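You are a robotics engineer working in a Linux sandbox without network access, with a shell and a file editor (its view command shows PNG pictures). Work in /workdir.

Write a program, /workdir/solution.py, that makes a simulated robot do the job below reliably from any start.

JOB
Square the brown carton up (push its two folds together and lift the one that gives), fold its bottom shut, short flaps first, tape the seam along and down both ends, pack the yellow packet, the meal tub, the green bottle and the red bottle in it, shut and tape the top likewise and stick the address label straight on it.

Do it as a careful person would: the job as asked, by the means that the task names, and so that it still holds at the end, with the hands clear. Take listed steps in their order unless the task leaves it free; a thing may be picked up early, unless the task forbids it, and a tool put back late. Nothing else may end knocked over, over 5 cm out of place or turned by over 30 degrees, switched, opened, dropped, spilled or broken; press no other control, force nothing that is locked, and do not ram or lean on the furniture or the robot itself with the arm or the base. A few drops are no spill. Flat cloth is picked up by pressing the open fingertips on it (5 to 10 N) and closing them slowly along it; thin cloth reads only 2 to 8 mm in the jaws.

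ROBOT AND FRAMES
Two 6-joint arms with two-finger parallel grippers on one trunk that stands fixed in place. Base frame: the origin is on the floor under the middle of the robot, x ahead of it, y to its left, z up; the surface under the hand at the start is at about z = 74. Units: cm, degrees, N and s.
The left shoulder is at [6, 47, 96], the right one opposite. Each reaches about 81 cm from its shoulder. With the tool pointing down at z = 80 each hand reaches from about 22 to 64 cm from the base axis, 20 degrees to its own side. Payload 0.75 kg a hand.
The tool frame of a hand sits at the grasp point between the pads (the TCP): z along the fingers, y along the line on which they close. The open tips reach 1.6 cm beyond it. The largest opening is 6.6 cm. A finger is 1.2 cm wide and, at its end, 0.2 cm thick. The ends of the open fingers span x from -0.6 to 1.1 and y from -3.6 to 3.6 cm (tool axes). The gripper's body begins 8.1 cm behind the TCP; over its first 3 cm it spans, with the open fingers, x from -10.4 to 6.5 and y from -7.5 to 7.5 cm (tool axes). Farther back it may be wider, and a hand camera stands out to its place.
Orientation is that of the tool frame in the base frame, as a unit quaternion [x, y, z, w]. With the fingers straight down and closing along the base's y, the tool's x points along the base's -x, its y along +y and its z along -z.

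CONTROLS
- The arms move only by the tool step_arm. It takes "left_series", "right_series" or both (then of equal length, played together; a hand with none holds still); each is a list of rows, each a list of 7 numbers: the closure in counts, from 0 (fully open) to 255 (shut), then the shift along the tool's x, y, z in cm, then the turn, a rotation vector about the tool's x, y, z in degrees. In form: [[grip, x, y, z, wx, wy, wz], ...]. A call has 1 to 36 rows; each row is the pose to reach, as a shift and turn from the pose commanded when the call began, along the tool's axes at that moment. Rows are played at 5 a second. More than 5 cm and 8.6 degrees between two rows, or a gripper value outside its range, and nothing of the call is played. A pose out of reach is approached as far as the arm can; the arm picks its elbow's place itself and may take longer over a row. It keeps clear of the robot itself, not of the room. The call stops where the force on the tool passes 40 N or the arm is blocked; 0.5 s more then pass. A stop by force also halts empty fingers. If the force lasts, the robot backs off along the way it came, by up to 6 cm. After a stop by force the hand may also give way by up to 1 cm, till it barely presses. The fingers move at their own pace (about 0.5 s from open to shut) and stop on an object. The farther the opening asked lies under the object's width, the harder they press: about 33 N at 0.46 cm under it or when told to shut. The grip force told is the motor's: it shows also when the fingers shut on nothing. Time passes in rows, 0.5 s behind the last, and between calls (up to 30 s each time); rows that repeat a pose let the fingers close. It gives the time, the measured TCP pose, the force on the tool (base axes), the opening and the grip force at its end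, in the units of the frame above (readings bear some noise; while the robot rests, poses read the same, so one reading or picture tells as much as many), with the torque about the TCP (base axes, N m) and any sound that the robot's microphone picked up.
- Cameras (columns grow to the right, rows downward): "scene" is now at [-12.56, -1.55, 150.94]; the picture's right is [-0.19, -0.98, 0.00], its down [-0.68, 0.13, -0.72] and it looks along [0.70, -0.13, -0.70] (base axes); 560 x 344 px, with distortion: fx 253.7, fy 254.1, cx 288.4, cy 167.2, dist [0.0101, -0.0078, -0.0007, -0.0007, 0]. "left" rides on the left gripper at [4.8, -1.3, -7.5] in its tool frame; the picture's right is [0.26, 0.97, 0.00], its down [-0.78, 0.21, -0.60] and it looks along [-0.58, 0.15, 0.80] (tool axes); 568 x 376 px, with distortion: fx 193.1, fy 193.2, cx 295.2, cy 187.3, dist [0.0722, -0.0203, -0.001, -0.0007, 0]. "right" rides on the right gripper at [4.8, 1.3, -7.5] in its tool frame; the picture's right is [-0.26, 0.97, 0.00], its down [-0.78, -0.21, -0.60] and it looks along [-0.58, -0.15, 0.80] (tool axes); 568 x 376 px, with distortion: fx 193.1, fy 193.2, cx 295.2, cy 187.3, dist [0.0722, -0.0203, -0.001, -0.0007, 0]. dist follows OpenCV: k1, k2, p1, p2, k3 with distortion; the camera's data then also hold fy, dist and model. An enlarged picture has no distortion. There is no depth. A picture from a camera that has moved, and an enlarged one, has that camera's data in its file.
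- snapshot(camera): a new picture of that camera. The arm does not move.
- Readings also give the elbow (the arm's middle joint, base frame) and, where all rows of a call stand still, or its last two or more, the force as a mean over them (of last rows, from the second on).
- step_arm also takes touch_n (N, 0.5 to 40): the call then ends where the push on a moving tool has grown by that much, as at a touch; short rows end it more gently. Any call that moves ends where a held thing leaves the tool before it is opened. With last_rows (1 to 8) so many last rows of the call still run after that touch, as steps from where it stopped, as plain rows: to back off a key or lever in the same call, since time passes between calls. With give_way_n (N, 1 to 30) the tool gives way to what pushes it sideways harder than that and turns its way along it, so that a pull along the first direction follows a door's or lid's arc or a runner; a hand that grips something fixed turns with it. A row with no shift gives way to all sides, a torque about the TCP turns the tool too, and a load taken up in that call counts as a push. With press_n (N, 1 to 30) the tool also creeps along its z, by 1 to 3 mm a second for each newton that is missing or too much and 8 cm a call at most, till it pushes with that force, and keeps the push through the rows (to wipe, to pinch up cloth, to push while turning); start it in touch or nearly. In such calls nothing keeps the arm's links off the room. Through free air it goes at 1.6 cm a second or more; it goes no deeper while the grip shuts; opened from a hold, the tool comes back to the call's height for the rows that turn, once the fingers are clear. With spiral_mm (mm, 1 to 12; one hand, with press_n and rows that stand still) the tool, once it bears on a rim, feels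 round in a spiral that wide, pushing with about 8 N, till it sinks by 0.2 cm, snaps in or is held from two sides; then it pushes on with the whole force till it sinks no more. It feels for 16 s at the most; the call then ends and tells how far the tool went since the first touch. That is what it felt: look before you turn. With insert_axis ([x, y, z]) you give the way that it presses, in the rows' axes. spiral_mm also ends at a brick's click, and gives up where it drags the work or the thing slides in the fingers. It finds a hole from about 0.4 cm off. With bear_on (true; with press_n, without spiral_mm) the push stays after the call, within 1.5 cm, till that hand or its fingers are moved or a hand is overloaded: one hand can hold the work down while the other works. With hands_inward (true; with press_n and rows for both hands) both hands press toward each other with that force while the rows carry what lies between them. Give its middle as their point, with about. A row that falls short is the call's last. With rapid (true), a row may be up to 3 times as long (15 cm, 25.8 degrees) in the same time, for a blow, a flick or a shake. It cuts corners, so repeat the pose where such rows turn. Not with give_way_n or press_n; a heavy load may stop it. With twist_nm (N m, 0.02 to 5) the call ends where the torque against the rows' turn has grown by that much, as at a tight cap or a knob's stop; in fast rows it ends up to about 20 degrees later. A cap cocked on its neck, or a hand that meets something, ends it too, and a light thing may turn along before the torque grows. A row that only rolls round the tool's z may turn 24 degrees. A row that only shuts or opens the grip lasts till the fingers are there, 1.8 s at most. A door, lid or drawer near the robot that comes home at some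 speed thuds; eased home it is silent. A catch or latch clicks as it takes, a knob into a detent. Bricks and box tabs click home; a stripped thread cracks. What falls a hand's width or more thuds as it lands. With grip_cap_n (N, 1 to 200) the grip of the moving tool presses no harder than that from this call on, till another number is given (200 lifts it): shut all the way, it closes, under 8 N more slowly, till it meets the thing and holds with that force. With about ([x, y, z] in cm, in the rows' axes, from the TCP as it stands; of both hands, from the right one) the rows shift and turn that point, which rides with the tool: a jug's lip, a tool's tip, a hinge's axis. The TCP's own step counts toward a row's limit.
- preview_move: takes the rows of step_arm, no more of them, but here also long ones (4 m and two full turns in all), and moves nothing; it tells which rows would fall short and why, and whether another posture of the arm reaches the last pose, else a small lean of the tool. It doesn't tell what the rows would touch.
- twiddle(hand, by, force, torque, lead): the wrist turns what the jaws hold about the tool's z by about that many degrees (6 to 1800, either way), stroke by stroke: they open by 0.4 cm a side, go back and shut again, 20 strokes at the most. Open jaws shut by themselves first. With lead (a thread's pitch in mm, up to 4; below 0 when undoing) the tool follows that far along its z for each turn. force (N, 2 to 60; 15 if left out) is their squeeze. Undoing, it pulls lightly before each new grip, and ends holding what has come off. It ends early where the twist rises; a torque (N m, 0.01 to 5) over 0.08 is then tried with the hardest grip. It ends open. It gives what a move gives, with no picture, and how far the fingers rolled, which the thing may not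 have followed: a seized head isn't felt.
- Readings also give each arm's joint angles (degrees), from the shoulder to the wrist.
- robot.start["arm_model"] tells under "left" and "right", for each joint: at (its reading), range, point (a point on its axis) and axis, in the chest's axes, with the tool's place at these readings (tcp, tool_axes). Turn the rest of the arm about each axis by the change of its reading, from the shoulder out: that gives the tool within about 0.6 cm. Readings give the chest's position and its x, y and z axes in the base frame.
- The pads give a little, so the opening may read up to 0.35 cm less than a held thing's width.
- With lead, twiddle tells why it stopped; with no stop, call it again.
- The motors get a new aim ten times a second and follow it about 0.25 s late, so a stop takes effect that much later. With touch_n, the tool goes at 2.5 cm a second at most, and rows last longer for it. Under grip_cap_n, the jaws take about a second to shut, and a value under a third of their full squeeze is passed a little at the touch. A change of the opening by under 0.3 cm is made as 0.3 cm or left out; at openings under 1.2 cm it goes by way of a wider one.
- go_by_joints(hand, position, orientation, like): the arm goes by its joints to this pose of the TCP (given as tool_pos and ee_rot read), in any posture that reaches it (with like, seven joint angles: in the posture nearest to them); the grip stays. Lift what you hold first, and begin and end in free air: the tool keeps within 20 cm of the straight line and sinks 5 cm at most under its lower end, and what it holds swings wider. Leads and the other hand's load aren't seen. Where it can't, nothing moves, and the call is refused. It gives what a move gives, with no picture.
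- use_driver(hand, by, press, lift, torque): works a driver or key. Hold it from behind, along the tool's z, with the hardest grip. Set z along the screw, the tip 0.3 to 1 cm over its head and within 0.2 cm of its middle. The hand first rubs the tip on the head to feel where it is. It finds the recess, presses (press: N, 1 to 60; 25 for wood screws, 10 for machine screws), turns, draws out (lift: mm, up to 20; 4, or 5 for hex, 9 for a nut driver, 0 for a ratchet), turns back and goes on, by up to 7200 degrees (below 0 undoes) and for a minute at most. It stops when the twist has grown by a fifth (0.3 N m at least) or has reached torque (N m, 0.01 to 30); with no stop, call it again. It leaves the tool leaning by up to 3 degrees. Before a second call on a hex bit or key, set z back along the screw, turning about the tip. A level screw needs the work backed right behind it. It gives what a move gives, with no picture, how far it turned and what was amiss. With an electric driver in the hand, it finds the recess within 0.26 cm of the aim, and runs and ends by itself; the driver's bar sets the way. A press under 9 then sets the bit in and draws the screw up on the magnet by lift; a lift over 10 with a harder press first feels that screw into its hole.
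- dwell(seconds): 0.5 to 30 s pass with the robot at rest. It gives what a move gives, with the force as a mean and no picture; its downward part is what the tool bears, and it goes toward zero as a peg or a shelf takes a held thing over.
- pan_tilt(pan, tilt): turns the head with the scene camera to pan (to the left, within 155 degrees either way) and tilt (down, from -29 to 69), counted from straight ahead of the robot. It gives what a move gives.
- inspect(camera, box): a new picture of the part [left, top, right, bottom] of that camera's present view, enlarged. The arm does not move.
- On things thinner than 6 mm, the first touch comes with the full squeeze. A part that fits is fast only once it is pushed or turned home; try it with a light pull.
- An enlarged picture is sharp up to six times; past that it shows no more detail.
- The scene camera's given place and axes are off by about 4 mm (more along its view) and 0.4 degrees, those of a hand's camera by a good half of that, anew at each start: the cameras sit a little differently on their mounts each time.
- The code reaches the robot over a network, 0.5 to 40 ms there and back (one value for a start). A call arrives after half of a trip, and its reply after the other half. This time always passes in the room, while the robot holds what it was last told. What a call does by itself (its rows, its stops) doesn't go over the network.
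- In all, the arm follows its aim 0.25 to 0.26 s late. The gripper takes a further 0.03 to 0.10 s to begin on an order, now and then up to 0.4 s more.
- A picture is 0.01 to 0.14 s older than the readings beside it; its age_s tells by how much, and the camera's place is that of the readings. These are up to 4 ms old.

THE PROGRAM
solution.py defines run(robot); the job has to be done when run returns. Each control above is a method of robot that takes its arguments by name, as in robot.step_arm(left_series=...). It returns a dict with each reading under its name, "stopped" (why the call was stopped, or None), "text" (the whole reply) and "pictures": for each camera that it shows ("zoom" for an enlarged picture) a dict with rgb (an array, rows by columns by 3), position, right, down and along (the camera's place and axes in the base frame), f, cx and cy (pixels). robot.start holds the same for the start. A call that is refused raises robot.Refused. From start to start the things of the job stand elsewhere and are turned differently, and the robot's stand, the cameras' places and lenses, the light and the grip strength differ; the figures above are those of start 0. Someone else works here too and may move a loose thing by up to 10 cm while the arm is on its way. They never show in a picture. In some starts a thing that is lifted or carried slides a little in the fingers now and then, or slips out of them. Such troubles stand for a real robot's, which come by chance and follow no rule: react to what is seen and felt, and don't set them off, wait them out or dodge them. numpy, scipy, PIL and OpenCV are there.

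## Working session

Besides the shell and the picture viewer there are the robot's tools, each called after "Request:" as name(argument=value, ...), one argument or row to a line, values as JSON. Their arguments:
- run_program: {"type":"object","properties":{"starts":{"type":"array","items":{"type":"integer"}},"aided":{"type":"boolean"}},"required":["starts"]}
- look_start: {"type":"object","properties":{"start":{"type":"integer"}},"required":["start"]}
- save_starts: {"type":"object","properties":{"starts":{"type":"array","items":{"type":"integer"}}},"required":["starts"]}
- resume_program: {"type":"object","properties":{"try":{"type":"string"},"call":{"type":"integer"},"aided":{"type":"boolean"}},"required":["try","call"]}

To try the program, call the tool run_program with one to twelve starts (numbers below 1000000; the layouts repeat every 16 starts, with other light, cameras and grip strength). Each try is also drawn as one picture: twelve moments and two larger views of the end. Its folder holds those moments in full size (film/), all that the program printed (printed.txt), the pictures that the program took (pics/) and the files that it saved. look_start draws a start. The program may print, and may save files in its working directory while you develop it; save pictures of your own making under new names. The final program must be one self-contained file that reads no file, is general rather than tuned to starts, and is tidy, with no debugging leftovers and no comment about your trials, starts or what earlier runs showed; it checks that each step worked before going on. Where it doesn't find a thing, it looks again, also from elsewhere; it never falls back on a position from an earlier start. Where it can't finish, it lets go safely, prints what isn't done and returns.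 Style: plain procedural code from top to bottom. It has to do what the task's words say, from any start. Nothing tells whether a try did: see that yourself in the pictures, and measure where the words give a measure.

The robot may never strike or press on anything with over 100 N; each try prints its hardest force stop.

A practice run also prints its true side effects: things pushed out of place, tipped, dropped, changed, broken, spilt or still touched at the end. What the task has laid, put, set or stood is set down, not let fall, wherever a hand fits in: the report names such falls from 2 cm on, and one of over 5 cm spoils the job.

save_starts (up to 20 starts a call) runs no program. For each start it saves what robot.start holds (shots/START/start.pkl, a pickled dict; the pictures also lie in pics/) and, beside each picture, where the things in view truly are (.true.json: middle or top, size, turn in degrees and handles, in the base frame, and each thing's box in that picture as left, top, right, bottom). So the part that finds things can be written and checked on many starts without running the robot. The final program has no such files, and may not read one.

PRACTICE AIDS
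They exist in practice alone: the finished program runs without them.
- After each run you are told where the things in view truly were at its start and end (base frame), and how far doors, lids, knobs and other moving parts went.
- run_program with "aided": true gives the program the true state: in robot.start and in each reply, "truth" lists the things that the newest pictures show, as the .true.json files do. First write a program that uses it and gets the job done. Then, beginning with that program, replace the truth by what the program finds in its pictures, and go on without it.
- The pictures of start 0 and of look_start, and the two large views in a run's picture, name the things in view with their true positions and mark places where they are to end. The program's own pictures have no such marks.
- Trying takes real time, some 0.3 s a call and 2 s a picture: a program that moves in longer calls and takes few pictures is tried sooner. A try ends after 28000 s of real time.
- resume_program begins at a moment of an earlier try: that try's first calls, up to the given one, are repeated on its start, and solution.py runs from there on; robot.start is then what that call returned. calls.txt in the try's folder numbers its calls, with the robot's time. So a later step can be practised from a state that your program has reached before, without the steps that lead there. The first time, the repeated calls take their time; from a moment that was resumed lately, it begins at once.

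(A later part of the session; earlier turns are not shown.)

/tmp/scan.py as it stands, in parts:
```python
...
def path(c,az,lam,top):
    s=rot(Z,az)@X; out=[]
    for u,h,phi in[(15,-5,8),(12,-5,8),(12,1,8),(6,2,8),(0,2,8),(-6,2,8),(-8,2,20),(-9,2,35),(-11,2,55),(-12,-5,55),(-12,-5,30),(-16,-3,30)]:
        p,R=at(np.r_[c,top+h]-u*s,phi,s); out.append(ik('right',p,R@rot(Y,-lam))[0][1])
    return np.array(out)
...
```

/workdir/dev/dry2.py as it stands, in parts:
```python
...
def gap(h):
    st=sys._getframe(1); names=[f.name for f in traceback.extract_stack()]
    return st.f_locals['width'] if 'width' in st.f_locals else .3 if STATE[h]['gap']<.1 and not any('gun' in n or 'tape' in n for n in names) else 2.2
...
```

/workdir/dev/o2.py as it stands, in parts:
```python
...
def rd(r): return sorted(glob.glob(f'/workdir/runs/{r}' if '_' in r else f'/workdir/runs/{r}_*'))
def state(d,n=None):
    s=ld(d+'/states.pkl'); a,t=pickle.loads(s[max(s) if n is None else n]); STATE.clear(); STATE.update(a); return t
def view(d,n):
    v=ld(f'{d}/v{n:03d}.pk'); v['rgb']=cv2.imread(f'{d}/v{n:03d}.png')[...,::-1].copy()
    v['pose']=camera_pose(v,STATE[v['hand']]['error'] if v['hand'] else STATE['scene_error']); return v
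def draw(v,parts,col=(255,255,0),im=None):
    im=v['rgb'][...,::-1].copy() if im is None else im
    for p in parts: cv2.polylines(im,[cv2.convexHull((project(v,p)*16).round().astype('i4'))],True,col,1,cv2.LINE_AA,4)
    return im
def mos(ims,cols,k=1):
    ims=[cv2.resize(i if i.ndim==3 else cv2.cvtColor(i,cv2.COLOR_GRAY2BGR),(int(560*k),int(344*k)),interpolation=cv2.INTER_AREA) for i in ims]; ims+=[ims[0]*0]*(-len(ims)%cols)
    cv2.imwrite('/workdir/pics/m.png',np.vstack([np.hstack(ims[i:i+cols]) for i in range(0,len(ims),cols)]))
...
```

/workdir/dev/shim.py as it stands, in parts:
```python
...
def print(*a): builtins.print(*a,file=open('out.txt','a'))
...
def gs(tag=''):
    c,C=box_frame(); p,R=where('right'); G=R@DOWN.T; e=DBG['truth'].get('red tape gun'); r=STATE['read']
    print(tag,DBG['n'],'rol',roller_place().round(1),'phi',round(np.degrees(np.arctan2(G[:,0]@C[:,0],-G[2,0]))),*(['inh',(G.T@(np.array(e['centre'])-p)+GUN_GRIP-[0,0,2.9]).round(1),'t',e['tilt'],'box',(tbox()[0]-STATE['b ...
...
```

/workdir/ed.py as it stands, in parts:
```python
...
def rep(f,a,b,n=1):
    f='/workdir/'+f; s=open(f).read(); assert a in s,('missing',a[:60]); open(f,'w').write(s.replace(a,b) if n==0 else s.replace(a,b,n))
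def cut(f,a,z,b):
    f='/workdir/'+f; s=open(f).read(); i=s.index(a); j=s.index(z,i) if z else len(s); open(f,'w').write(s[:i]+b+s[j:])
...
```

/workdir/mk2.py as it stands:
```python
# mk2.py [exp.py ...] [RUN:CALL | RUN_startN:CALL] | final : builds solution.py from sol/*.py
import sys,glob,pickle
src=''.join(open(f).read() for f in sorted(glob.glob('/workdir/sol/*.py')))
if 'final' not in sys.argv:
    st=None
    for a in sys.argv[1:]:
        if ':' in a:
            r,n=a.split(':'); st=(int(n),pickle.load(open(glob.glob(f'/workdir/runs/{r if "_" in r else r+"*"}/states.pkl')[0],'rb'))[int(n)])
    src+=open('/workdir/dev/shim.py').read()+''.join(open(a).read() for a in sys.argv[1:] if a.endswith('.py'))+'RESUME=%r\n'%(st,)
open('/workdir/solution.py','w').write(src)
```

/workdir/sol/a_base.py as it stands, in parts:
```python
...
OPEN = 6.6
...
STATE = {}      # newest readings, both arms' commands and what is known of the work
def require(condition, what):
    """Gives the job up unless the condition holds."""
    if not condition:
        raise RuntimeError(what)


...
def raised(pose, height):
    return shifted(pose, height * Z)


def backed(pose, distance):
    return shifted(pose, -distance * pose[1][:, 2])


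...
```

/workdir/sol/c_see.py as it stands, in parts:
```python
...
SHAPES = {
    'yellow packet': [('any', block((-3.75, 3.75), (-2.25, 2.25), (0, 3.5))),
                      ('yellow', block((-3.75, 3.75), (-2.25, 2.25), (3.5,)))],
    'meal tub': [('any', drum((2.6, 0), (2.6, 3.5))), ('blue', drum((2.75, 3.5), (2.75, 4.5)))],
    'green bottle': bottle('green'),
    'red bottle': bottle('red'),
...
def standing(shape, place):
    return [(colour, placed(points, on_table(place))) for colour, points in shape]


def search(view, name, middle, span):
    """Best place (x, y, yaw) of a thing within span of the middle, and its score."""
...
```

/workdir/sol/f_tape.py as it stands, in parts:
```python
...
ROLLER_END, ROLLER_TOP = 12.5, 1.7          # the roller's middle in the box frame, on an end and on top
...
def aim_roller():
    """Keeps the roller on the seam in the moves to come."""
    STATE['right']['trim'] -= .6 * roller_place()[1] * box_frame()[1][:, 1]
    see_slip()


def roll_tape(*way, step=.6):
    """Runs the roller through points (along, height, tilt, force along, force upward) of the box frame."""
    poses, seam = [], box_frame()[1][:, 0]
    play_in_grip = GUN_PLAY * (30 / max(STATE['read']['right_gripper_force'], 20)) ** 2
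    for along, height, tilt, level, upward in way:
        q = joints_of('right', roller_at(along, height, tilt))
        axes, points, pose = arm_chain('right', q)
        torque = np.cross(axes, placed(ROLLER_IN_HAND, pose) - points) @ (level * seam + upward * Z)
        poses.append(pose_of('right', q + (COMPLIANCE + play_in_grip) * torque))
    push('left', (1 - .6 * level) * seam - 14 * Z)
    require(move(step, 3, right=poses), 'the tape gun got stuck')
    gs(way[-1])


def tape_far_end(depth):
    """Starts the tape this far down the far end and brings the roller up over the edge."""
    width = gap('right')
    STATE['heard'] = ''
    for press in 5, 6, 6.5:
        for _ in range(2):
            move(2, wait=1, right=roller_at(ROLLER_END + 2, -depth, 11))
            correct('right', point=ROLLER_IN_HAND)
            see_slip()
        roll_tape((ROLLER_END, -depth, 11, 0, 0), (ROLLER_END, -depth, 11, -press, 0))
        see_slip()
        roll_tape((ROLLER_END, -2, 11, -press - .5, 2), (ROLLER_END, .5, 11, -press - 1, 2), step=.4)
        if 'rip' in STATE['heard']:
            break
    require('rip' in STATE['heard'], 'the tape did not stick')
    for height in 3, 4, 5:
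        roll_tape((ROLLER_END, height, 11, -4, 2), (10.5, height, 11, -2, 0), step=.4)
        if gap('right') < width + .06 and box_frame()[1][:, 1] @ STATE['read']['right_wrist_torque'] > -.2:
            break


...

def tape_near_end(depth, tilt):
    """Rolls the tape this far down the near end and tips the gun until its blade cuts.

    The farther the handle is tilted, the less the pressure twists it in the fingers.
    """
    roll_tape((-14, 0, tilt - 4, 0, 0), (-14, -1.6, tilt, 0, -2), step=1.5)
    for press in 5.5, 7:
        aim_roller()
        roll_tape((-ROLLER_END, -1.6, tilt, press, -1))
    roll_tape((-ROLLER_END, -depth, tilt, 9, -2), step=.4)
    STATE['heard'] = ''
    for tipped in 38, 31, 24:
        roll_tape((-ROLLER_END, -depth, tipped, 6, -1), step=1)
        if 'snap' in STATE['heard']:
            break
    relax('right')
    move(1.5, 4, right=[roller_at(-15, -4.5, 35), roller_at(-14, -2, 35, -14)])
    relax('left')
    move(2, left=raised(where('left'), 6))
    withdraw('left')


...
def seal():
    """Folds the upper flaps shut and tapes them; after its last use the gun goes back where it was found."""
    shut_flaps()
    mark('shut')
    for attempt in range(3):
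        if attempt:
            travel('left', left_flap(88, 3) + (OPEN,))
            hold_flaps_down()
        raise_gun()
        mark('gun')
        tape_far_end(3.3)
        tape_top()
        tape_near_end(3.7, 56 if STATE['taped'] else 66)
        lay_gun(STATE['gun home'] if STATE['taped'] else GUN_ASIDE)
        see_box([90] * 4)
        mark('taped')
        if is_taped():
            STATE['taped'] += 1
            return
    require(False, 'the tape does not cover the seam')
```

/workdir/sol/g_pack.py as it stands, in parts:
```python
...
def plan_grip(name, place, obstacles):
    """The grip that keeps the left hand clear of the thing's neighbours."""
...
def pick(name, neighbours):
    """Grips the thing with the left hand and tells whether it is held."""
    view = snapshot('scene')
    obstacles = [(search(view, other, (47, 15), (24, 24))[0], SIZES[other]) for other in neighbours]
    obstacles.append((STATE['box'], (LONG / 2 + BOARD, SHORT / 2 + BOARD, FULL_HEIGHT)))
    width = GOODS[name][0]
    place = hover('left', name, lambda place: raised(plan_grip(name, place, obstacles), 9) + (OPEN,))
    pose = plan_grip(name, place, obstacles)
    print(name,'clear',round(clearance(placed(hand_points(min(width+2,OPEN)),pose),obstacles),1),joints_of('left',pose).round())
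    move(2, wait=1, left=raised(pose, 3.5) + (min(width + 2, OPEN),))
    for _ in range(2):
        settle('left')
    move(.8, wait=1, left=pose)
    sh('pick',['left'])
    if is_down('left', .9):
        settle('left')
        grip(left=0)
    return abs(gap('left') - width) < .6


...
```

```bash
cd /workdir && cat dev/shim.py dev/o2.py s.sh o.sh t.sh v.sh dev/x6.py ed.py; ls runs/079_start12/pics | tail -30
```

```text
# ---- debug shim
import pickle, time, builtins, traceback
np.set_printoptions(precision=2,suppress=True,linewidth=200)
def print(*a): builtins.print(*a,file=open('out.txt','a'))
DBG={'n':0,'truth':{},'log':[],'states':{},'tag':None}
_call=call
def call(name,**kw):
    DBG['states'][DBG['n']]=pickle.dumps((dict(STATE,read={k:v for k,v in STATE['read'].items() if k!='pictures'}),DBG['truth']))
    r=_call(name,**kw); DBG['n']+=1; n=DBG['n']
    DBG['truth'].update({e['name']:dict(e,n=n) for e in r.get('truth') or []})
    fr=[f'{f.name}:{f.lineno}' for f in traceback.extract_stack()[:-1] if f.name not in('play','move','run','main','<module>','wrapper') and 'solution' in f.filename]
    DBG['log'].append((n,name,kw,{k:v for k,v in r.items() if k!='pictures'},fr))
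    if r.get('stopped') and 'left the tool' not in r['stopped']: print('STOP',n,fr,r['stopped'][11:90])
    if 'out of reach' in r.get('text',''): print('SHORT',n,fr,r['text'].split('out of reach')[1].split('\n')[0][35:])
    if r.get('heard') and r['heard']!='rip': print('HEARD',n,r['heard'])
    return r
_make_view=make_view
def make_view(p,hand=None):
    v=_make_view(p,hand); n=DBG['n']; v['n']=n
    cv2.imwrite(f'v{n:03d}.png',v['rgb'][...,::-1]); pickle.dump(dict(v,rgb=None,truth=DBG['truth']),open(f'v{n:03d}.pk','wb')); return v
_play=play
def play(paths):
    for h,path in paths.items():
        m,k=min((reach_margin(h,within_reach(h,p[:2]))-99*(norm(turn_vector(within_reach(h,p[:2])[1].T@p[1]))>12 and p[0][2]<97),k) for k,p in enumerate(path))
        if m<0: print('REACH',h,DBG['n']+1,[f'{f.name}:{f.lineno}' for f in traceback.extract_stack() if f.name not in('play','move','grip')][-1],joints_of(h,path[k]).round(),round(float(norm(path[k][0]-HAND*path[k][1][:,2]-SHOULDER[h])),1))
    return _play(paths)
def mark(name): print('MARK',name,DBG['n'],STATE['read']['t'])
def sh(tag='',hands=HANDS):
    print(tag,DBG['n'],*[f"{h[0]} {where(h)[0].round(1)} e{(where(h)[0]-goal(h)[0]).round(1)} F{np.round(STATE['read'][h+'_force']).astype(int)} g{gap(h)}" for h in hands])
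def lagforce(h):
    q=joints_of(h,read_pose(h)); ax,pt,P=arm_chain(h,q); J=np.cross(ax,P[0]-pt); w=COMPLIANCE/FRICTION_LAG
    return np.linalg.lstsq(J*w[:,None],(STATE[h]['sent']-q)/FRICTION_LAG,rcond=None)[0]
def tr(tag=''):
    o=[]
    for k,e in DBG['truth'].items():
        if e['n']<DBG['n']: continue
        k=k.replace('brown carton ','')
        if 'now' in e and ('wall' in k and 'left' not in k or 'flap' in k and abs(e['now'])<2): pass
        elif 'now' in e: o.append(''.join(w[0] for w in k.split()[:2])+'=%d'%e['now'])
        elif k=='brown carton': o.append(f"ton {e['centre']} y{e['yaw']:.0f} t{e['tilt']}")
    print(tag,DBG['n'],' '.join(sorted(o)))
_run=globals().get('run')
def run(robot):
    t=time.time()
    try:
        if RESUME:
            ROBOT[:]=[robot]; DBG['n']=RESUME[0]; s,DBG['truth']=pickle.loads(RESUME[1]); STATE.update(s); STATE.setdefault('taped',int(STATE.get('height',99)<86))
        elif 'main' in globals(): begin(robot)
        main() if 'main' in globals() else _run(robot)
    except Exception: print("Error",[f"{f.name}:{f.lineno}" for f in traceback.extract_tb(__import__("sys").exc_info()[2])][2:],traceback.format_exc().splitlines()[-1])
    finally:
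        DBG['states'][DBG['n']]=pickle.dumps((STATE,DBG['truth'])); pickle.dump(DBG['states'],open('states.pkl','wb')); pickle.dump(DBG['log'],open('log.pkl','wb')); print('END',DBG['n'],'real',round(time.time()-t))
def tbox():
    T=DBG['truth']; w=[T[k] for k in('brown carton','brown carton back wall','brown carton left wall','brown carton right wall') if k in T]
    if len(w)<4: w=w[:2]*2
    a,b=sorted((w[:2],w[2:]),key=lambda p:-min(e['n'] for e in p))[0]
    c=(np.array(a['centre'])+b['centre'])/2; d=np.array(a['centre'])-b['centre']
    yaw=a['yaw'] if a is w[0] else np.degrees(np.arctan2(d[1],d[0])); return np.r_[c[:2],wrap(yaw,180)],DBG['n']-min(a['n'],b['n'])
_see_box=see_box
def see_box(*a,**k):
    try: return _see_box(*a,**k)
    finally:
        if DBG['truth']: t,age=tbox(); tr(f"see {STATE['box'][:4].round(1)}{STATE['box'][4:].round().astype(int)} err{(STATE['box'][:3]-t).round(1)}"+'old'*(age>0))
        else: print('see',DBG['n'],STATE['box'].round(1))
TN={'label':'address label','tape gun':'red tape gun'}
_hover=hover
def hover(hand,name,*a):
    p=_hover(hand,name,*a); e=DBG['truth'].get(TN.get(name,name))
    print('hover',DBG['n'],name,p.round(1),*(['err',(p[:2]-e['centre'][:2]).round(1),round(wrap(p[2]-e['yaw'],90))*(name in YAWS)] if e else [])); return p
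def gs(tag=''):
    c,C=box_frame(); p,R=where('right'); G=R@DOWN.T; e=DBG['truth'].get('red tape gun'); r=STATE['read']
    print(tag,DBG['n'],'rol',roller_place().round(1),'phi',round(np.degrees(np.arctan2(G[:,0]@C[:,0],-G[2,0]))),*(['inh',(G.T@(np.array(e['centre'])-p)+GUN_GRIP-[0,0,2.9]).round(1),'t',e['tilt'],'box',(tbox()[0]-STATE['box'][:3]).round(1)] if e else []),'F',(C.T@r['right_force']).round().astype(int),'T',round(C[:,1]@r['right_wrist_torque'],2),'g',gap('right'),r.get('heard') or '')
def lb(tag='',hand='left'):
    zoom(placed([0,0,5],where('left')),13); e=DBG['truth'].get('address label'); hand and snapshot(hand)
    sh(tag,['left']); e and print('   label',e['centre'],e['yaw'],e.get('tilt'),e.get('size'),'age',DBG['n']-e['n'])
import glob,pickle,sys,time
exec(''.join(open(f).read() for f in sorted(glob.glob('/workdir/sol/*.py'))))
np.set_printoptions(precision=2,suppress=True,linewidth=200)
def ld(f): return pickle.load(open(f,'rb'))
def rd(r): return sorted(glob.glob(f'/workdir/runs/{r}' if '_' in r else f'/workdir/runs/{r}_*'))
def state(d,n=None):
    s=ld(d+'/states.pkl'); a,t=pickle.loads(s[max(s) if n is None else n]); STATE.clear(); STATE.update(a); return t
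def view(d,n):
    v=ld(f'{d}/v{n:03d}.pk'); v['rgb']=cv2.imread(f'{d}/v{n:03d}.png')[...,::-1].copy()
    v['pose']=camera_pose(v,STATE[v['hand']]['error'] if v['hand'] else STATE['scene_error']); return v
def draw(v,parts,col=(255,255,0),im=None):
    im=v['rgb'][...,::-1].copy() if im is None else im
    for p in parts: cv2.polylines(im,[cv2.convexHull((project(v,p)*16).round().astype('i4'))],True,col,1,cv2.LINE_AA,4)
    return im
def mos(ims,cols,k=1):
    ims=[cv2.resize(i if i.ndim==3 else cv2.cvtColor(i,cv2.COLOR_GRAY2BGR),(int(560*k),int(344*k)),interpolation=cv2.INTER_AREA) for i in ims]; ims+=[ims[0]*0]*(-len(ims)%cols)
    cv2.imwrite('/workdir/pics/m.png',np.vstack([np.hstack(ims[i:i+cols]) for i in range(0,len(ims),cols)]))
def rect(v,o,ex,ey,w,h,k=20):
    g=np.stack(np.meshgrid(np.arange(w*k)/k,np.arange(h*k)/k),-1); P=o+g[...,:1]*ex+g[...,1:]*ey
    im=cv2.remap(v['rgb'][...,::-1],project(v,P).astype('f4'),None,cv2.INTER_LINEAR)
    im=np.clip(im*(230/max(np.percentile(im,97),30)),0,255).astype('u1')
    for y in range(0,int(h*k),k): im[y,:6+6*(y%(5*k)==k)]=(255,255,0)
    return im
#!/bin/bash
# s.sh [RUN] : compact summary of all starts of a run
cd /workdir; r=${1:-$(ls runs | tail -1 | cut -c1-3)}
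for d in runs/${r}_*; do echo "== $(basename $d): $(grep MARK $d/out.txt | awk '{printf "%s:%s ",$2,$3}')"; grep -E "^(STOP|Error|Stopped|While|SHORT|LABEL)|thud" $d/out.txt | cut -c1-170 | head -${2:-8}; done
#!/bin/bash
# o.sh RUN_startN from to : lines of out.txt between two patterns
cd /workdir; sed -n "/$2/,/$3/{p;/$3/q}" runs/$1/out.txt | sed 's/  */ /g; s/\[ /[/g; s/ \]/]/g; s/\. / /g; s/\.\]/]/g' | grep -v "^HEARD.*rip$\|^REACH" | cut -c1-${4:-150}
#!/bin/bash
cd /workdir; for d in runs/$1*; do echo $(basename $d) $(grep -E "^\(-12.5, -(1.6|3.7), [56]6|^\(12.5, (-3.3|0.5)" $d/out.txt | sed -E 's/.* T ([-0-9.]+) g ([0-9.]+)(.*)/\1\3;/' | tr -d '\n ,' | sed 's/rip/r/g; s/snap/s/g') $(grep "NOTE tint" $d/out.txt | cut -d'[' -f2 | tr -d ']' | awk '{m=99; for(i=1;i<=NF;i++) if($i<m)m=$i; printf m" "}'); done
#!/bin/bash
# v.sh RUN scale n n n ... : mosaic of views
cd /workdir; python3 - "$@" <<'P'
exec(open('dev/o2.py').read()); d=rd(sys.argv[1])[0]; n=sys.argv[3:]; k=float(sys.argv[2])
mos([cv2.imread(f'{d}/v{int(i):03d}.png') for i in n],min(2 if len(n)==4 and k>.65 else 3 if k>.65 else 4,len(n)),k)
P
def main():
    tape_far_end(3.3); tape_top(); tape_near_end(3.7,66); lay_gun(GUN_ASIDE); see_box([90]*4); print('NOTE',is_taped()); STATE['taped']=1
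    for f in turn_over,pack,seal,stick_label: f(); mark(f.__name__)
# helper: rep(file, old, new) / between(file, start, end, new)
def rep(f,a,b,n=1):
    f='/workdir/'+f; s=open(f).read(); assert a in s,('missing',a[:60]); open(f,'w').write(s.replace(a,b) if n==0 else s.replace(a,b,n))
def cut(f,a,z,b):
    f='/workdir/'+f; s=open(f).read(); i=s.index(a); j=s.index(z,i) if z else len(s); open(f,'w').write(s[:i]+b+s[j:])
A,B,C,D,E,F,G,H=['sol/'+n+'.py' for n in 'a_base b_cal c_see d_carton e_flaps f_tape g_pack h_label'.split()]
355_left.json
355_left.png
358_scene.json
358_scene.png
359_zoom.json
359_zoom.png
361_left.json
361_left.png
364_scene.json
364_scene.png
365_zoom.json
365_zoom.png
367_left.json
367_left.png
370_scene.json
370_scene.png
371_zoom.json
371_zoom.png
373_left.json
373_left.png
376_scene.json
376_scene.png
377_zoom.json
377_zoom.png
379_left.json
379_left.png
382_scene.json
382_scene.png
383_zoom.json
383_zoom.png
```

```bash
cd /workdir && ./o.sh 079_start12 "MARK spread" "END" | tail -22; ./v.sh 079_start12 .8 358 359 361 367
```

```text
MARK spread 263 575.0
hover 268 yellow packet [41.6 27.5 36.7] err [0.3 0.1] 0
yellow packet clear 2.0 [-20 37 98 -21 59 136]
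pick 270 l [41.5 27.5 76.5] e[-0 -0 -0.2] F[1 0 2] g6.42
in 274 l [40.4 -7.7 81.9] e[0 0 -0] F[-7 11 1] g4.31
down 275 l [40.4 -7.7 77.3] e[0 -0 -0] F[0 -1 4] g4.31
see [37.7 -4.7 -0.1 0][1 0 26 -38] err[0.5 -0.2 -0.1]old 282 bt=-39 ton [37.0, 3.1, 79.5] y0 t90
hover 287 meal tub [46.8 11.5 0] err [0.3 -0] 0
meal tub clear 0.9 [-47 43 83 23 41 -62]
pick 289 l [46.9 11.5 77.7] e[0.1 0 -0] F[1 -2 3] g6.59
in 293 l [34.7 -8.6 82.8] e[0.1 0.1 -0.1] F[0 0 1] g5.11
down 294 l [34.5 -8.7 78.4] e[-0.1 -0.1 0.1] F[4 -4 4] g5.11
see [37.7 -4.7 0.2 0][1 0 28 -39] err[0.5 -0.1 0.2]old 301 bt=-39 ton [37.0, 3.1, 79.5] y0 t90
Error ['pack:1448', 'pick:1392', 'hover:1646', 'hover:664', 'require:35'] RuntimeError: the green bottle could not be approached
END 340 real 523[ WARN:0@0.188] global loadsave.cpp:275 findDecoder imread_('/workdir/runs/079_start12/v358.png'): can't open/read file: check file path/integrity
[ WARN:0@0.188] global loadsave.cpp:275 findDecoder imread_('/workdir/runs/079_start12/v359.png'): can't open/read file: check file path/integrity
[ WARN:0@0.188] global loadsave.cpp:275 findDecoder imread_('/workdir/runs/079_start12/v361.png'): can't open/read file: check file path/integrity
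[ WARN:0@0.188] global loadsave.cpp:275 findDecoder imread_('/workdir/runs/079_start12/v367.png'): can't open/read file: check file path/integrity
Traceback (most recent call last):
  File "<stdin>", line 2, in <module>
  File "<string>", line 16, in mos
AttributeError: 'NoneType' object has no attribute 'ndim'
```

View /workdir/pics/m.png

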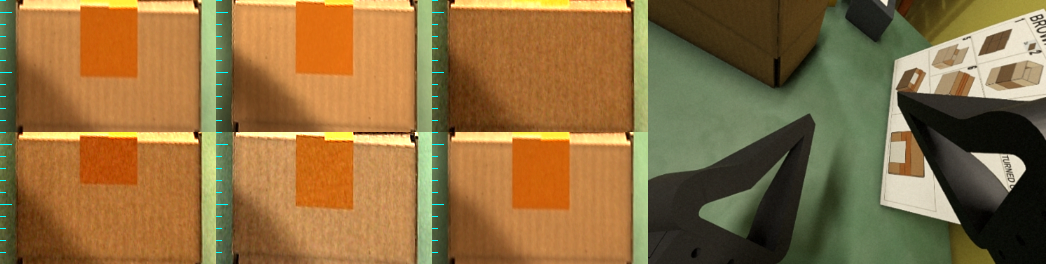

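```bash
cd /workdir && ls runs/079_start12/v3*.png | tr '\n' ' ' | sed 's#runs/079_start12/##g'; python3 - <<'P'
exec(open('dev/o2.py').read()); d=rd('079_start12')[0]; state(d)
import os
ims=[]
for n in range(302,325):
    if os.path.exists(f'{d}/v{n:03d}.pk'):
        v=view(d,n)
        p,s=search(v,'green bottle',(33,18),(13,13))
        print(n,v['hand'],p,round(s,2))
        ims.append(draw(v,[q for _,q in standing(SHAPES['green bottle'],p)]))
mos(ims[1:5],2,.9)
P
```

```text
v301.png v302.png v303.png v304.png v306.png v309.png v310.png v312.png v315.png v316.png v318.png v321.png v322.png v324.png v327.png v328.png v330.png v333.png v334.png v336.png v339.png v340.png 302 None [34.18 18.49  0.  ] 0.09
303 None [34.18 18.49  0.  ] 0.09
304 None [33.75 18.37  0.  ] 0.63
306 left [33.69 18.3   0.  ] 0.9
309 None [34.02 18.45  0.  ] 0.12
310 None [33.77 18.36  0.  ] 0.63
312 left [33.69 18.28  0.  ] 0.89
315 None [34.04 18.52  0.  ] 0.12
316 None [33.76 18.38  0.  ] 0.63
318 left [33.68 18.3   0.  ] 0.89
321 None [34.16 18.47  0.  ] 0.09
322 None [33.76 18.38  0.  ] 0.63
324 left [33.69 18.29  0.  ] 0.9
```

View /workdir/pics/m.png

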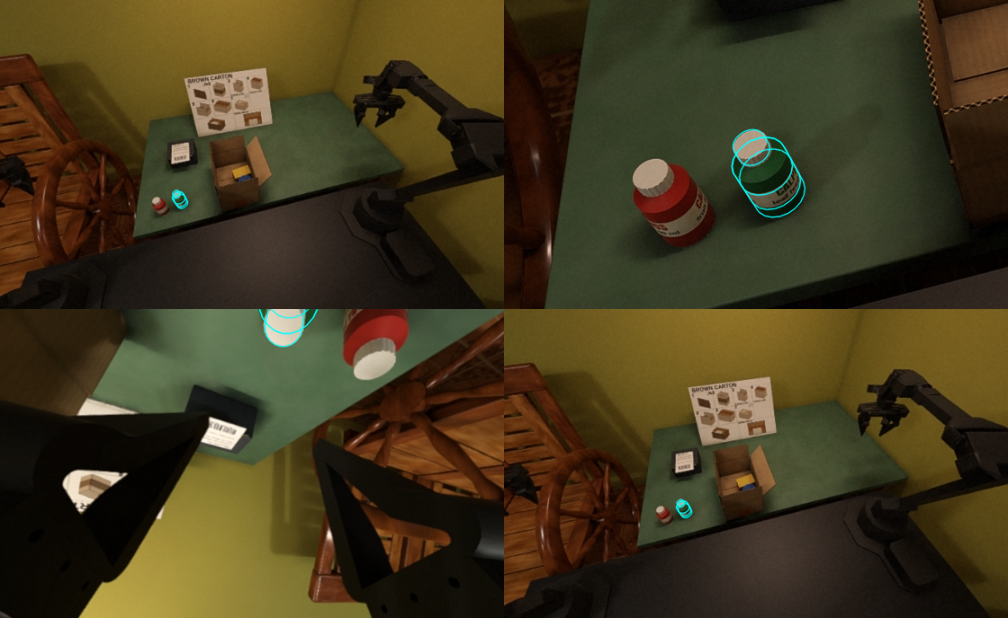

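```bash
cd /workdir && cat dev/an4.py; for r in 078_start9 078_start10 078_start11 078_start12 078_start14 079_start12; do echo $r; grep -E "^\(10.5" runs/$r/out.txt | sed 's/  */ /g' | cut -c1-60 | tr '\n' ';'; echo; done
```

```text
exec(open('/workdir/dev/o2.py').read())
from scipy.optimize import least_squares
def tb(T):
    w=[T[k] for k in('brown carton','brown carton back wall','brown carton left wall','brown carton right wall') if k in T]
    if len(w)<4: w=w[:2]*2
    a,b=sorted((w[:2],w[2:]),key=lambda p:-min(e['n'] for e in p))[0]
    c=(np.array(a['centre'])+b['centre'])/2; d=np.array(a['centre'])-b['centre']
    yaw=a['yaw'] if a is w[0] else np.degrees(np.arctan2(d[1],d[0])); return c+4.9*Z,turn(wrap(yaw,180)*Z)
def gun(T):
    e=T['red tape gun']; G=where('right')[1]@DOWN.T; h=np.array(e['handles'][0])-e['centre']
    def res(v):
        R=G@turn(v); return np.r_[(R@[-9.3,-1.7,0]-h)/.05,(np.degrees(np.arccos(R[2,2]))-e['tilt'])/.3,wrap(np.degrees(np.arctan2(R[1,0],R[0,0]))-e['yaw'])/.3*norm(R[:2,0]),v/[4,10,15]]
    v=least_squares(res,[0,0,0]).x; return np.array(e['centre']),G@turn(v),v
if __name__=='__main__':
  for r in sys.argv[1:]:
   for d in rd(r):
    L=ld(d+'/log.pkl'); S=ld(d+'/states.pkl'); k=0
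    for n,name,kw,rep,fr in L:
        if any('raise_gun' in f for f in fr): k=0
        if not any('roll_tape' in f for f in fr): continue
        a,T=pickle.loads(S[n]); STATE.update(a); c,C=tb(T); p,R,v=gun(T); k+=1
        if k==1: print('\n'+d[-11:],n,'v',v.round(),end=' ')
        if k in(1,2,3,4,5,6,9,10): print(str((C.T@(p+R@[14.2,-5.05,0]-c)).round(1)[1:])+''.join(w.strip()[:1] for w in (rep.get('heard') or '').split(',')),end=' ')
078_start9
(10.5, 3, 11, -2, 0) 246 rol [9.1 0.4 2.3] phi 8 inh [ 0.6 0;(10.5, 3, 11, -2, 0) 300 rol [8.8 0.2 2.5] phi 8 inh [ 0.8 0;(10.5, 3, 11, -2, 0) 354 rol [8.8 0.5 2.4] phi 8 inh [ 0.7 0;
078_start10
(10.5, 3, 11, -2, 0) 186 rol [9. 0.1 2.3] phi 7 inh [ 0.5 -0;(10.5, 3, 11, -2, 0) 241 rol [9. 0.3 2.3] phi 7 inh [ 0.5 -0;(10.5, 3, 11, -2, 0) 296 rol [9. 0.3 2.5] phi 7 inh [ 0.5 -0;
078_start11
(10.5, 3, 11, -2, 0) 188 rol [9. 0.2 2.3] phi 7 inh [ 0.6 0.;(10.5, 3, 11, -2, 0) 243 rol [8.8 0.4 2.8] phi 7 inh [ 1. 0.;(10.5, 3, 11, -2, 0) 298 rol [8.6 0.7 2.9] phi 8 inh [ 1.1 0;
078_start12
(10.5, 3, 11, -2, 0) 189 rol [8.6 0.3 2.5] phi 7 inh [ 0.7 -;(10.5, 3, 11, -2, 0) 243 rol [8.6 0.5 2.6] phi 7 inh [ 0.6 -;(10.5, 3, 11, -2, 0) 297 rol [8.8 0.2 2.1] phi 7 inh [ 0.4 -;
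078_start14
(10.5, 3, 11, -2, 0) 187 rol [8.9 0. 2.4] phi 7 inh [ 0.6 0.;(10.5, 3, 11, -2, 0) 242 rol [8.9 0.1 2.2] phi 7 inh [ 0.6 0;(10.5, 3, 11, -2, 0) 297 rol [8.8 0.2 2.2] phi 7 inh [ 0.6 0;
079_start12
(10.5, 3, 11, -2, 0) 189 rol [8.5 0.2 2.7] phi 7 inh [ 0.8 -;
```

```bash
cd /workdir && python3 - <<'P'
exec(open('ed.py').read())
rep(F,"GUN_PLAY * (30 / max(STATE['read']['right_gripper_force'], 20)) ** 2","GUN_PLAY * 30 / max(STATE['read']['right_gripper_force'], 20)")
rep(F,"""    gs(way[-1])
""","""    gs(way[-1])
    require(gap('right') > 1, 'the tape gun slipped out of the fingers')
""")
cut(F,"def tape_near_end","    STATE['heard'] = ''\n    for tipped",'''def tape_near_end(depth):
    """Rolls the tape this far down the near end and tips the gun until its blade cuts."""
    roll_tape((-14, 0, 50, 0, 0), (-14, -1.6, 54, 0, -2), step=1.5)
    for press in 5.5, 7:
        aim_roller()
        roll_tape((-ROLLER_END, -1.6, 54, press, -1))
    roll_tape((-ROLLER_END, -depth, 54, 8.6, -2), step=.4)
''')
rep(F,"tape_near_end(3.7, 56 if STATE['taped'] else 66)","tape_near_end(3.7)")
rep(G,"lambda place: raised(plan_grip(name, place, obstacles), 9) + (OPEN,))","lambda place: raised(backed(plan_grip(name, place, obstacles), 4.5), 5) + (OPEN,))")
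rep('t.sh','[56]6','54')
P
python3 mk2.py && python3 dev/dry2.py 2>&1 | tail -5; cat sol/d_carton.py
```

```text
MARK erect_carton 64 0.0
MARK creased 84 0.0
MARK shut 124 0.0
MARK gun 132 0.0
MARK FAILED 138 0.0
# ---------------------------------------------------------------- squaring the carton up

FOLD_SPOT = np.array([44, -10, 0])      # where the flat carton's left fold is brought: x, y, yaw
BOX_SPOT = np.array([43, -9, -7])       # where the carton stands to be shut and taped


def carried(pose, place, target):
    """The pose after what lies at place (x, y, yaw) has been moved to the target."""
    origin = on_table(place)[0]
    return shifted(swung(pose, origin, (target[2] - place[2]) * Z), on_table(target)[0] - origin)


def slide_carton(place):
    """Presses the lying carton flat and slides it to where both hands have room at its folds."""
    spot = tip_at(placed([0, -18.5, 1.1], on_table(place)), turn(place[2] * Z) @ DOWN)
    travel('right', raised(spot, 3 + SHORT * np.sin(np.radians(place[3]))) + (OPEN,))
    move(1, right=spot)
    push('right', -8 * Z)
    move(wait=1, right=spot)
    move(1.2, 2, right=carried(spot, place, FOLD_SPOT + .1 * (FOLD_SPOT - place[:3])))
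    relax('right')
    move(1, right=raised(where('right'), 3 + place[3] / 4))
    withdraw('right')


def left_fold(place, slant, out=0., up=0.):
    """Left fingertips on the table against the left fold."""
    return tip_at(placed([0, out, up], on_table(place)), turn(place[2] * Z) @ lean(-12, slant, x=-X))


def open_carton(place):
    """Pushes the two folds together and lifts the right one; let go, it sinks part of the way back."""
    def fold(angle, radius=SHORT, up=.3):
        point = -LONG * Y + turn(-angle * X) @ [0, -radius, 0] + up * Z
        return tip_at(placed(point, on_table(place)), turn(place[2] * Z) @ lean(0, -30, y=-X))

    move(left=[left_fold(place, 40, 0, 18) + (0,), left_fold(place, 40, 1.5, 3)],
         right=[fold(0, 17, 18) + (OPEN,), fold(0, 17, 3)])
    for hand in HANDS:
        correct(hand)
    move(1, left=left_fold(place, 40, 1.5), right=fold(0, 17, .1))
    for angles in (0, 0, 0), (4, 8, 12, 16, 20), (25, 30, 35, 40), (46, 52, 58, 64), (70, 76, 82, 86):
        force = turn(place[2] * Z) @ turn(-np.mean(angles) * X) @ Y * np.interp(angles[0], [0, 70], [13, 7])
        push('right', force)
        push('left', -1.1 * force * [1, 1, 0] - [0, 1, 3])
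        move(1.6, left=left_fold(place, 40), right=[fold(angle) for angle in angles])
    call('dwell', seconds=15)
    relax(*HANDS)
    move(1.2, left=left_fold(place, 40), right=[fold(angle, 14.5) for angle in range(78, 29, -8)] + [fold(27, 19)])
    move(left=[left_fold(place, 40, 2, 1), left_fold(place, 40, 8, 20)], right=fold(25, 21, 12))
    rest(*HANDS)


def overbend_walls(place, seconds):
    """Takes the raised fold in the jaws and holds the walls far past square, since the creases spring back."""
    def fold(angle):
        slant = np.radians(min(90 - angle / 2, 58))
        lower_tip = turn(-angle * X) @ [0, np.interp(angle, [45, 90], [1.4, 2.2]), -BOARD]
        spread = (.4 - lower_tip[2]) / np.sin(slant)
        point = -LONG * Y + BOARD * Z + turn(-angle * X) @ [0, -SHORT, 0]
        point += lower_tip + spread / 2 * np.array([0, np.cos(slant), np.sin(slant)])
        axes = turn(place[2] * Z) @ lean(0, -np.degrees(slant), x=-X)
        return tip_at(placed(point, on_table(place)), axes) + (max(spread - .1, 1.3),)

    def roll(first, last, leftward, downward):
        push('right', leftward * Y - downward * Z)
        move(1.2, right=[fold(angle) for angle in np.linspace(first, last, int(abs(last - first) / 4) + 2)])
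        sh('roll', ['right']); tr()

    start = place[3] - np.interp(place[3], [30, 80], [2, 0])
    move(wait=1, left=[left_fold(place, 45, 4, 18) + (0,), left_fold(place, 45, 2, 3)],
         right=[raised(backed(fold(start), 8), 5) + (OPEN,), backed(fold(start), 5)])
    for hand in HANDS:
        correct(hand)
    move(1, wait=2, left=[left_fold(place, 45, 1.5), left_fold(place, 45)], right=[fold(start)[:2], fold(start)])
    push('left', -5 * Y - 3 * Z)
    roll(start, max(start, 80), 6, 1)
    roll(max(start, 84), 98, 6, 14)
    relax('left')
    move(1, left=left_fold(place, 45, 2, 1))
    move(left=left_fold(place, 45, 8, 20))
    roll(100, 114, 3, 14)
    rest('left')
    roll(114, 139, 3, 6)
    call('dwell', seconds=seconds)
    roll(139, 104, 0, 3)
    roll(104, 84, -1, -3)
    relax('right')
    move(1.5, right=backed(fold(80), 7))
    rest('right')


def square_up():
    """Turns the flat carton into a square tube that lies on its side, and returns its place."""
    place = np.r_[find('flat carton'), 2]
    for _ in range(9):
        if place[3] < 45 and (abs(place[:3] - FOLD_SPOT) > np.array([2.5, 2, 7]) * (1 + place[3] / 30)).any():
            slide_carton(place)
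        elif place[3] < 16:
            open_carton(place)
        else:
            overbend_walls(place, float(np.clip(3 * (91 - place[3]), 5, 24)))
        place = see_lying(place)
        tr(f'lying {place.round(1)}')
        if place[3] > 88:
            return place
    require(False, 'the carton could not be squared up')


def stand_up(place):
    """Takes the lying tube by its upper sheet and stands it on its top flaps."""
    table, angle = on_table(place), np.radians(place[3])
    pinch = (placed([-1.4 - DEEP / 2, -LONG / 2 - SHORT * np.cos(angle), SHORT * np.sin(angle) + .55], table),
             table[1] @ frame(X, x=-Y))
    before = backed(pinch, 9.5)[0], turn(15 * Y) @ pinch[1]
    travel('right', shifted(before, [0, -8, 10]) + (5,))
    move(right=before)
    settle('right')
    move(2, right=pinch)
    grip(right=0)
    if gap('right') < .15:
        grip(right=5)
        move(2, right=before)
        withdraw('right')
        return False
    standing_at = placed([0, -SHORT / 2, DEEP + FLAP + 1.8], on_table(BOX_SPOT))

    def lifted(share):
        pitch = np.radians(90 * share)
        point = pinch[0] + share * (np.r_[BOX_SPOT[:2] + [8, -6], 0] - pinch[0])
        point[2] = TABLE + 15.6 * np.cos(pitch) + 17.3 * np.sin(pitch) + 3
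        return point, turn(place[2] * (1 - share) * Z) @ turn(90 * share * Y) @ frame(X, x=-Y)

    way = [lifted(share) for share in np.linspace(0, 1, 13)]
    middle = np.r_[BOX_SPOT[:2] + [.5, -6], 0]
    way += [swung(way[-1], middle, -yaw * Z) for yaw in range(6, 91, 6)]
    down = standing_at, turn(BOX_SPOT[2] * Z) @ DOWN
    move(right=way + [raised(down, 2)], wait=1)
    correct('right')
    move(.5, right=down, wait=1)
    tr()
    grip(right=3)
    move(2, right=raised(down, 12))
    STATE.update(box=np.r_[BOX_SPOT, 0, 0, 0, 0, 0], height=TABLE + 17.8, clear=TABLE + 29)
    rest('right')
    see_box([0] * 4)
    return True


def erect_carton():
    place = square_up()
    mark('square')
    for _ in range(3):
        if stand_up(place):
            return
        place = see_lying(place)
    require(False, 'the carton could not be stood up')
```

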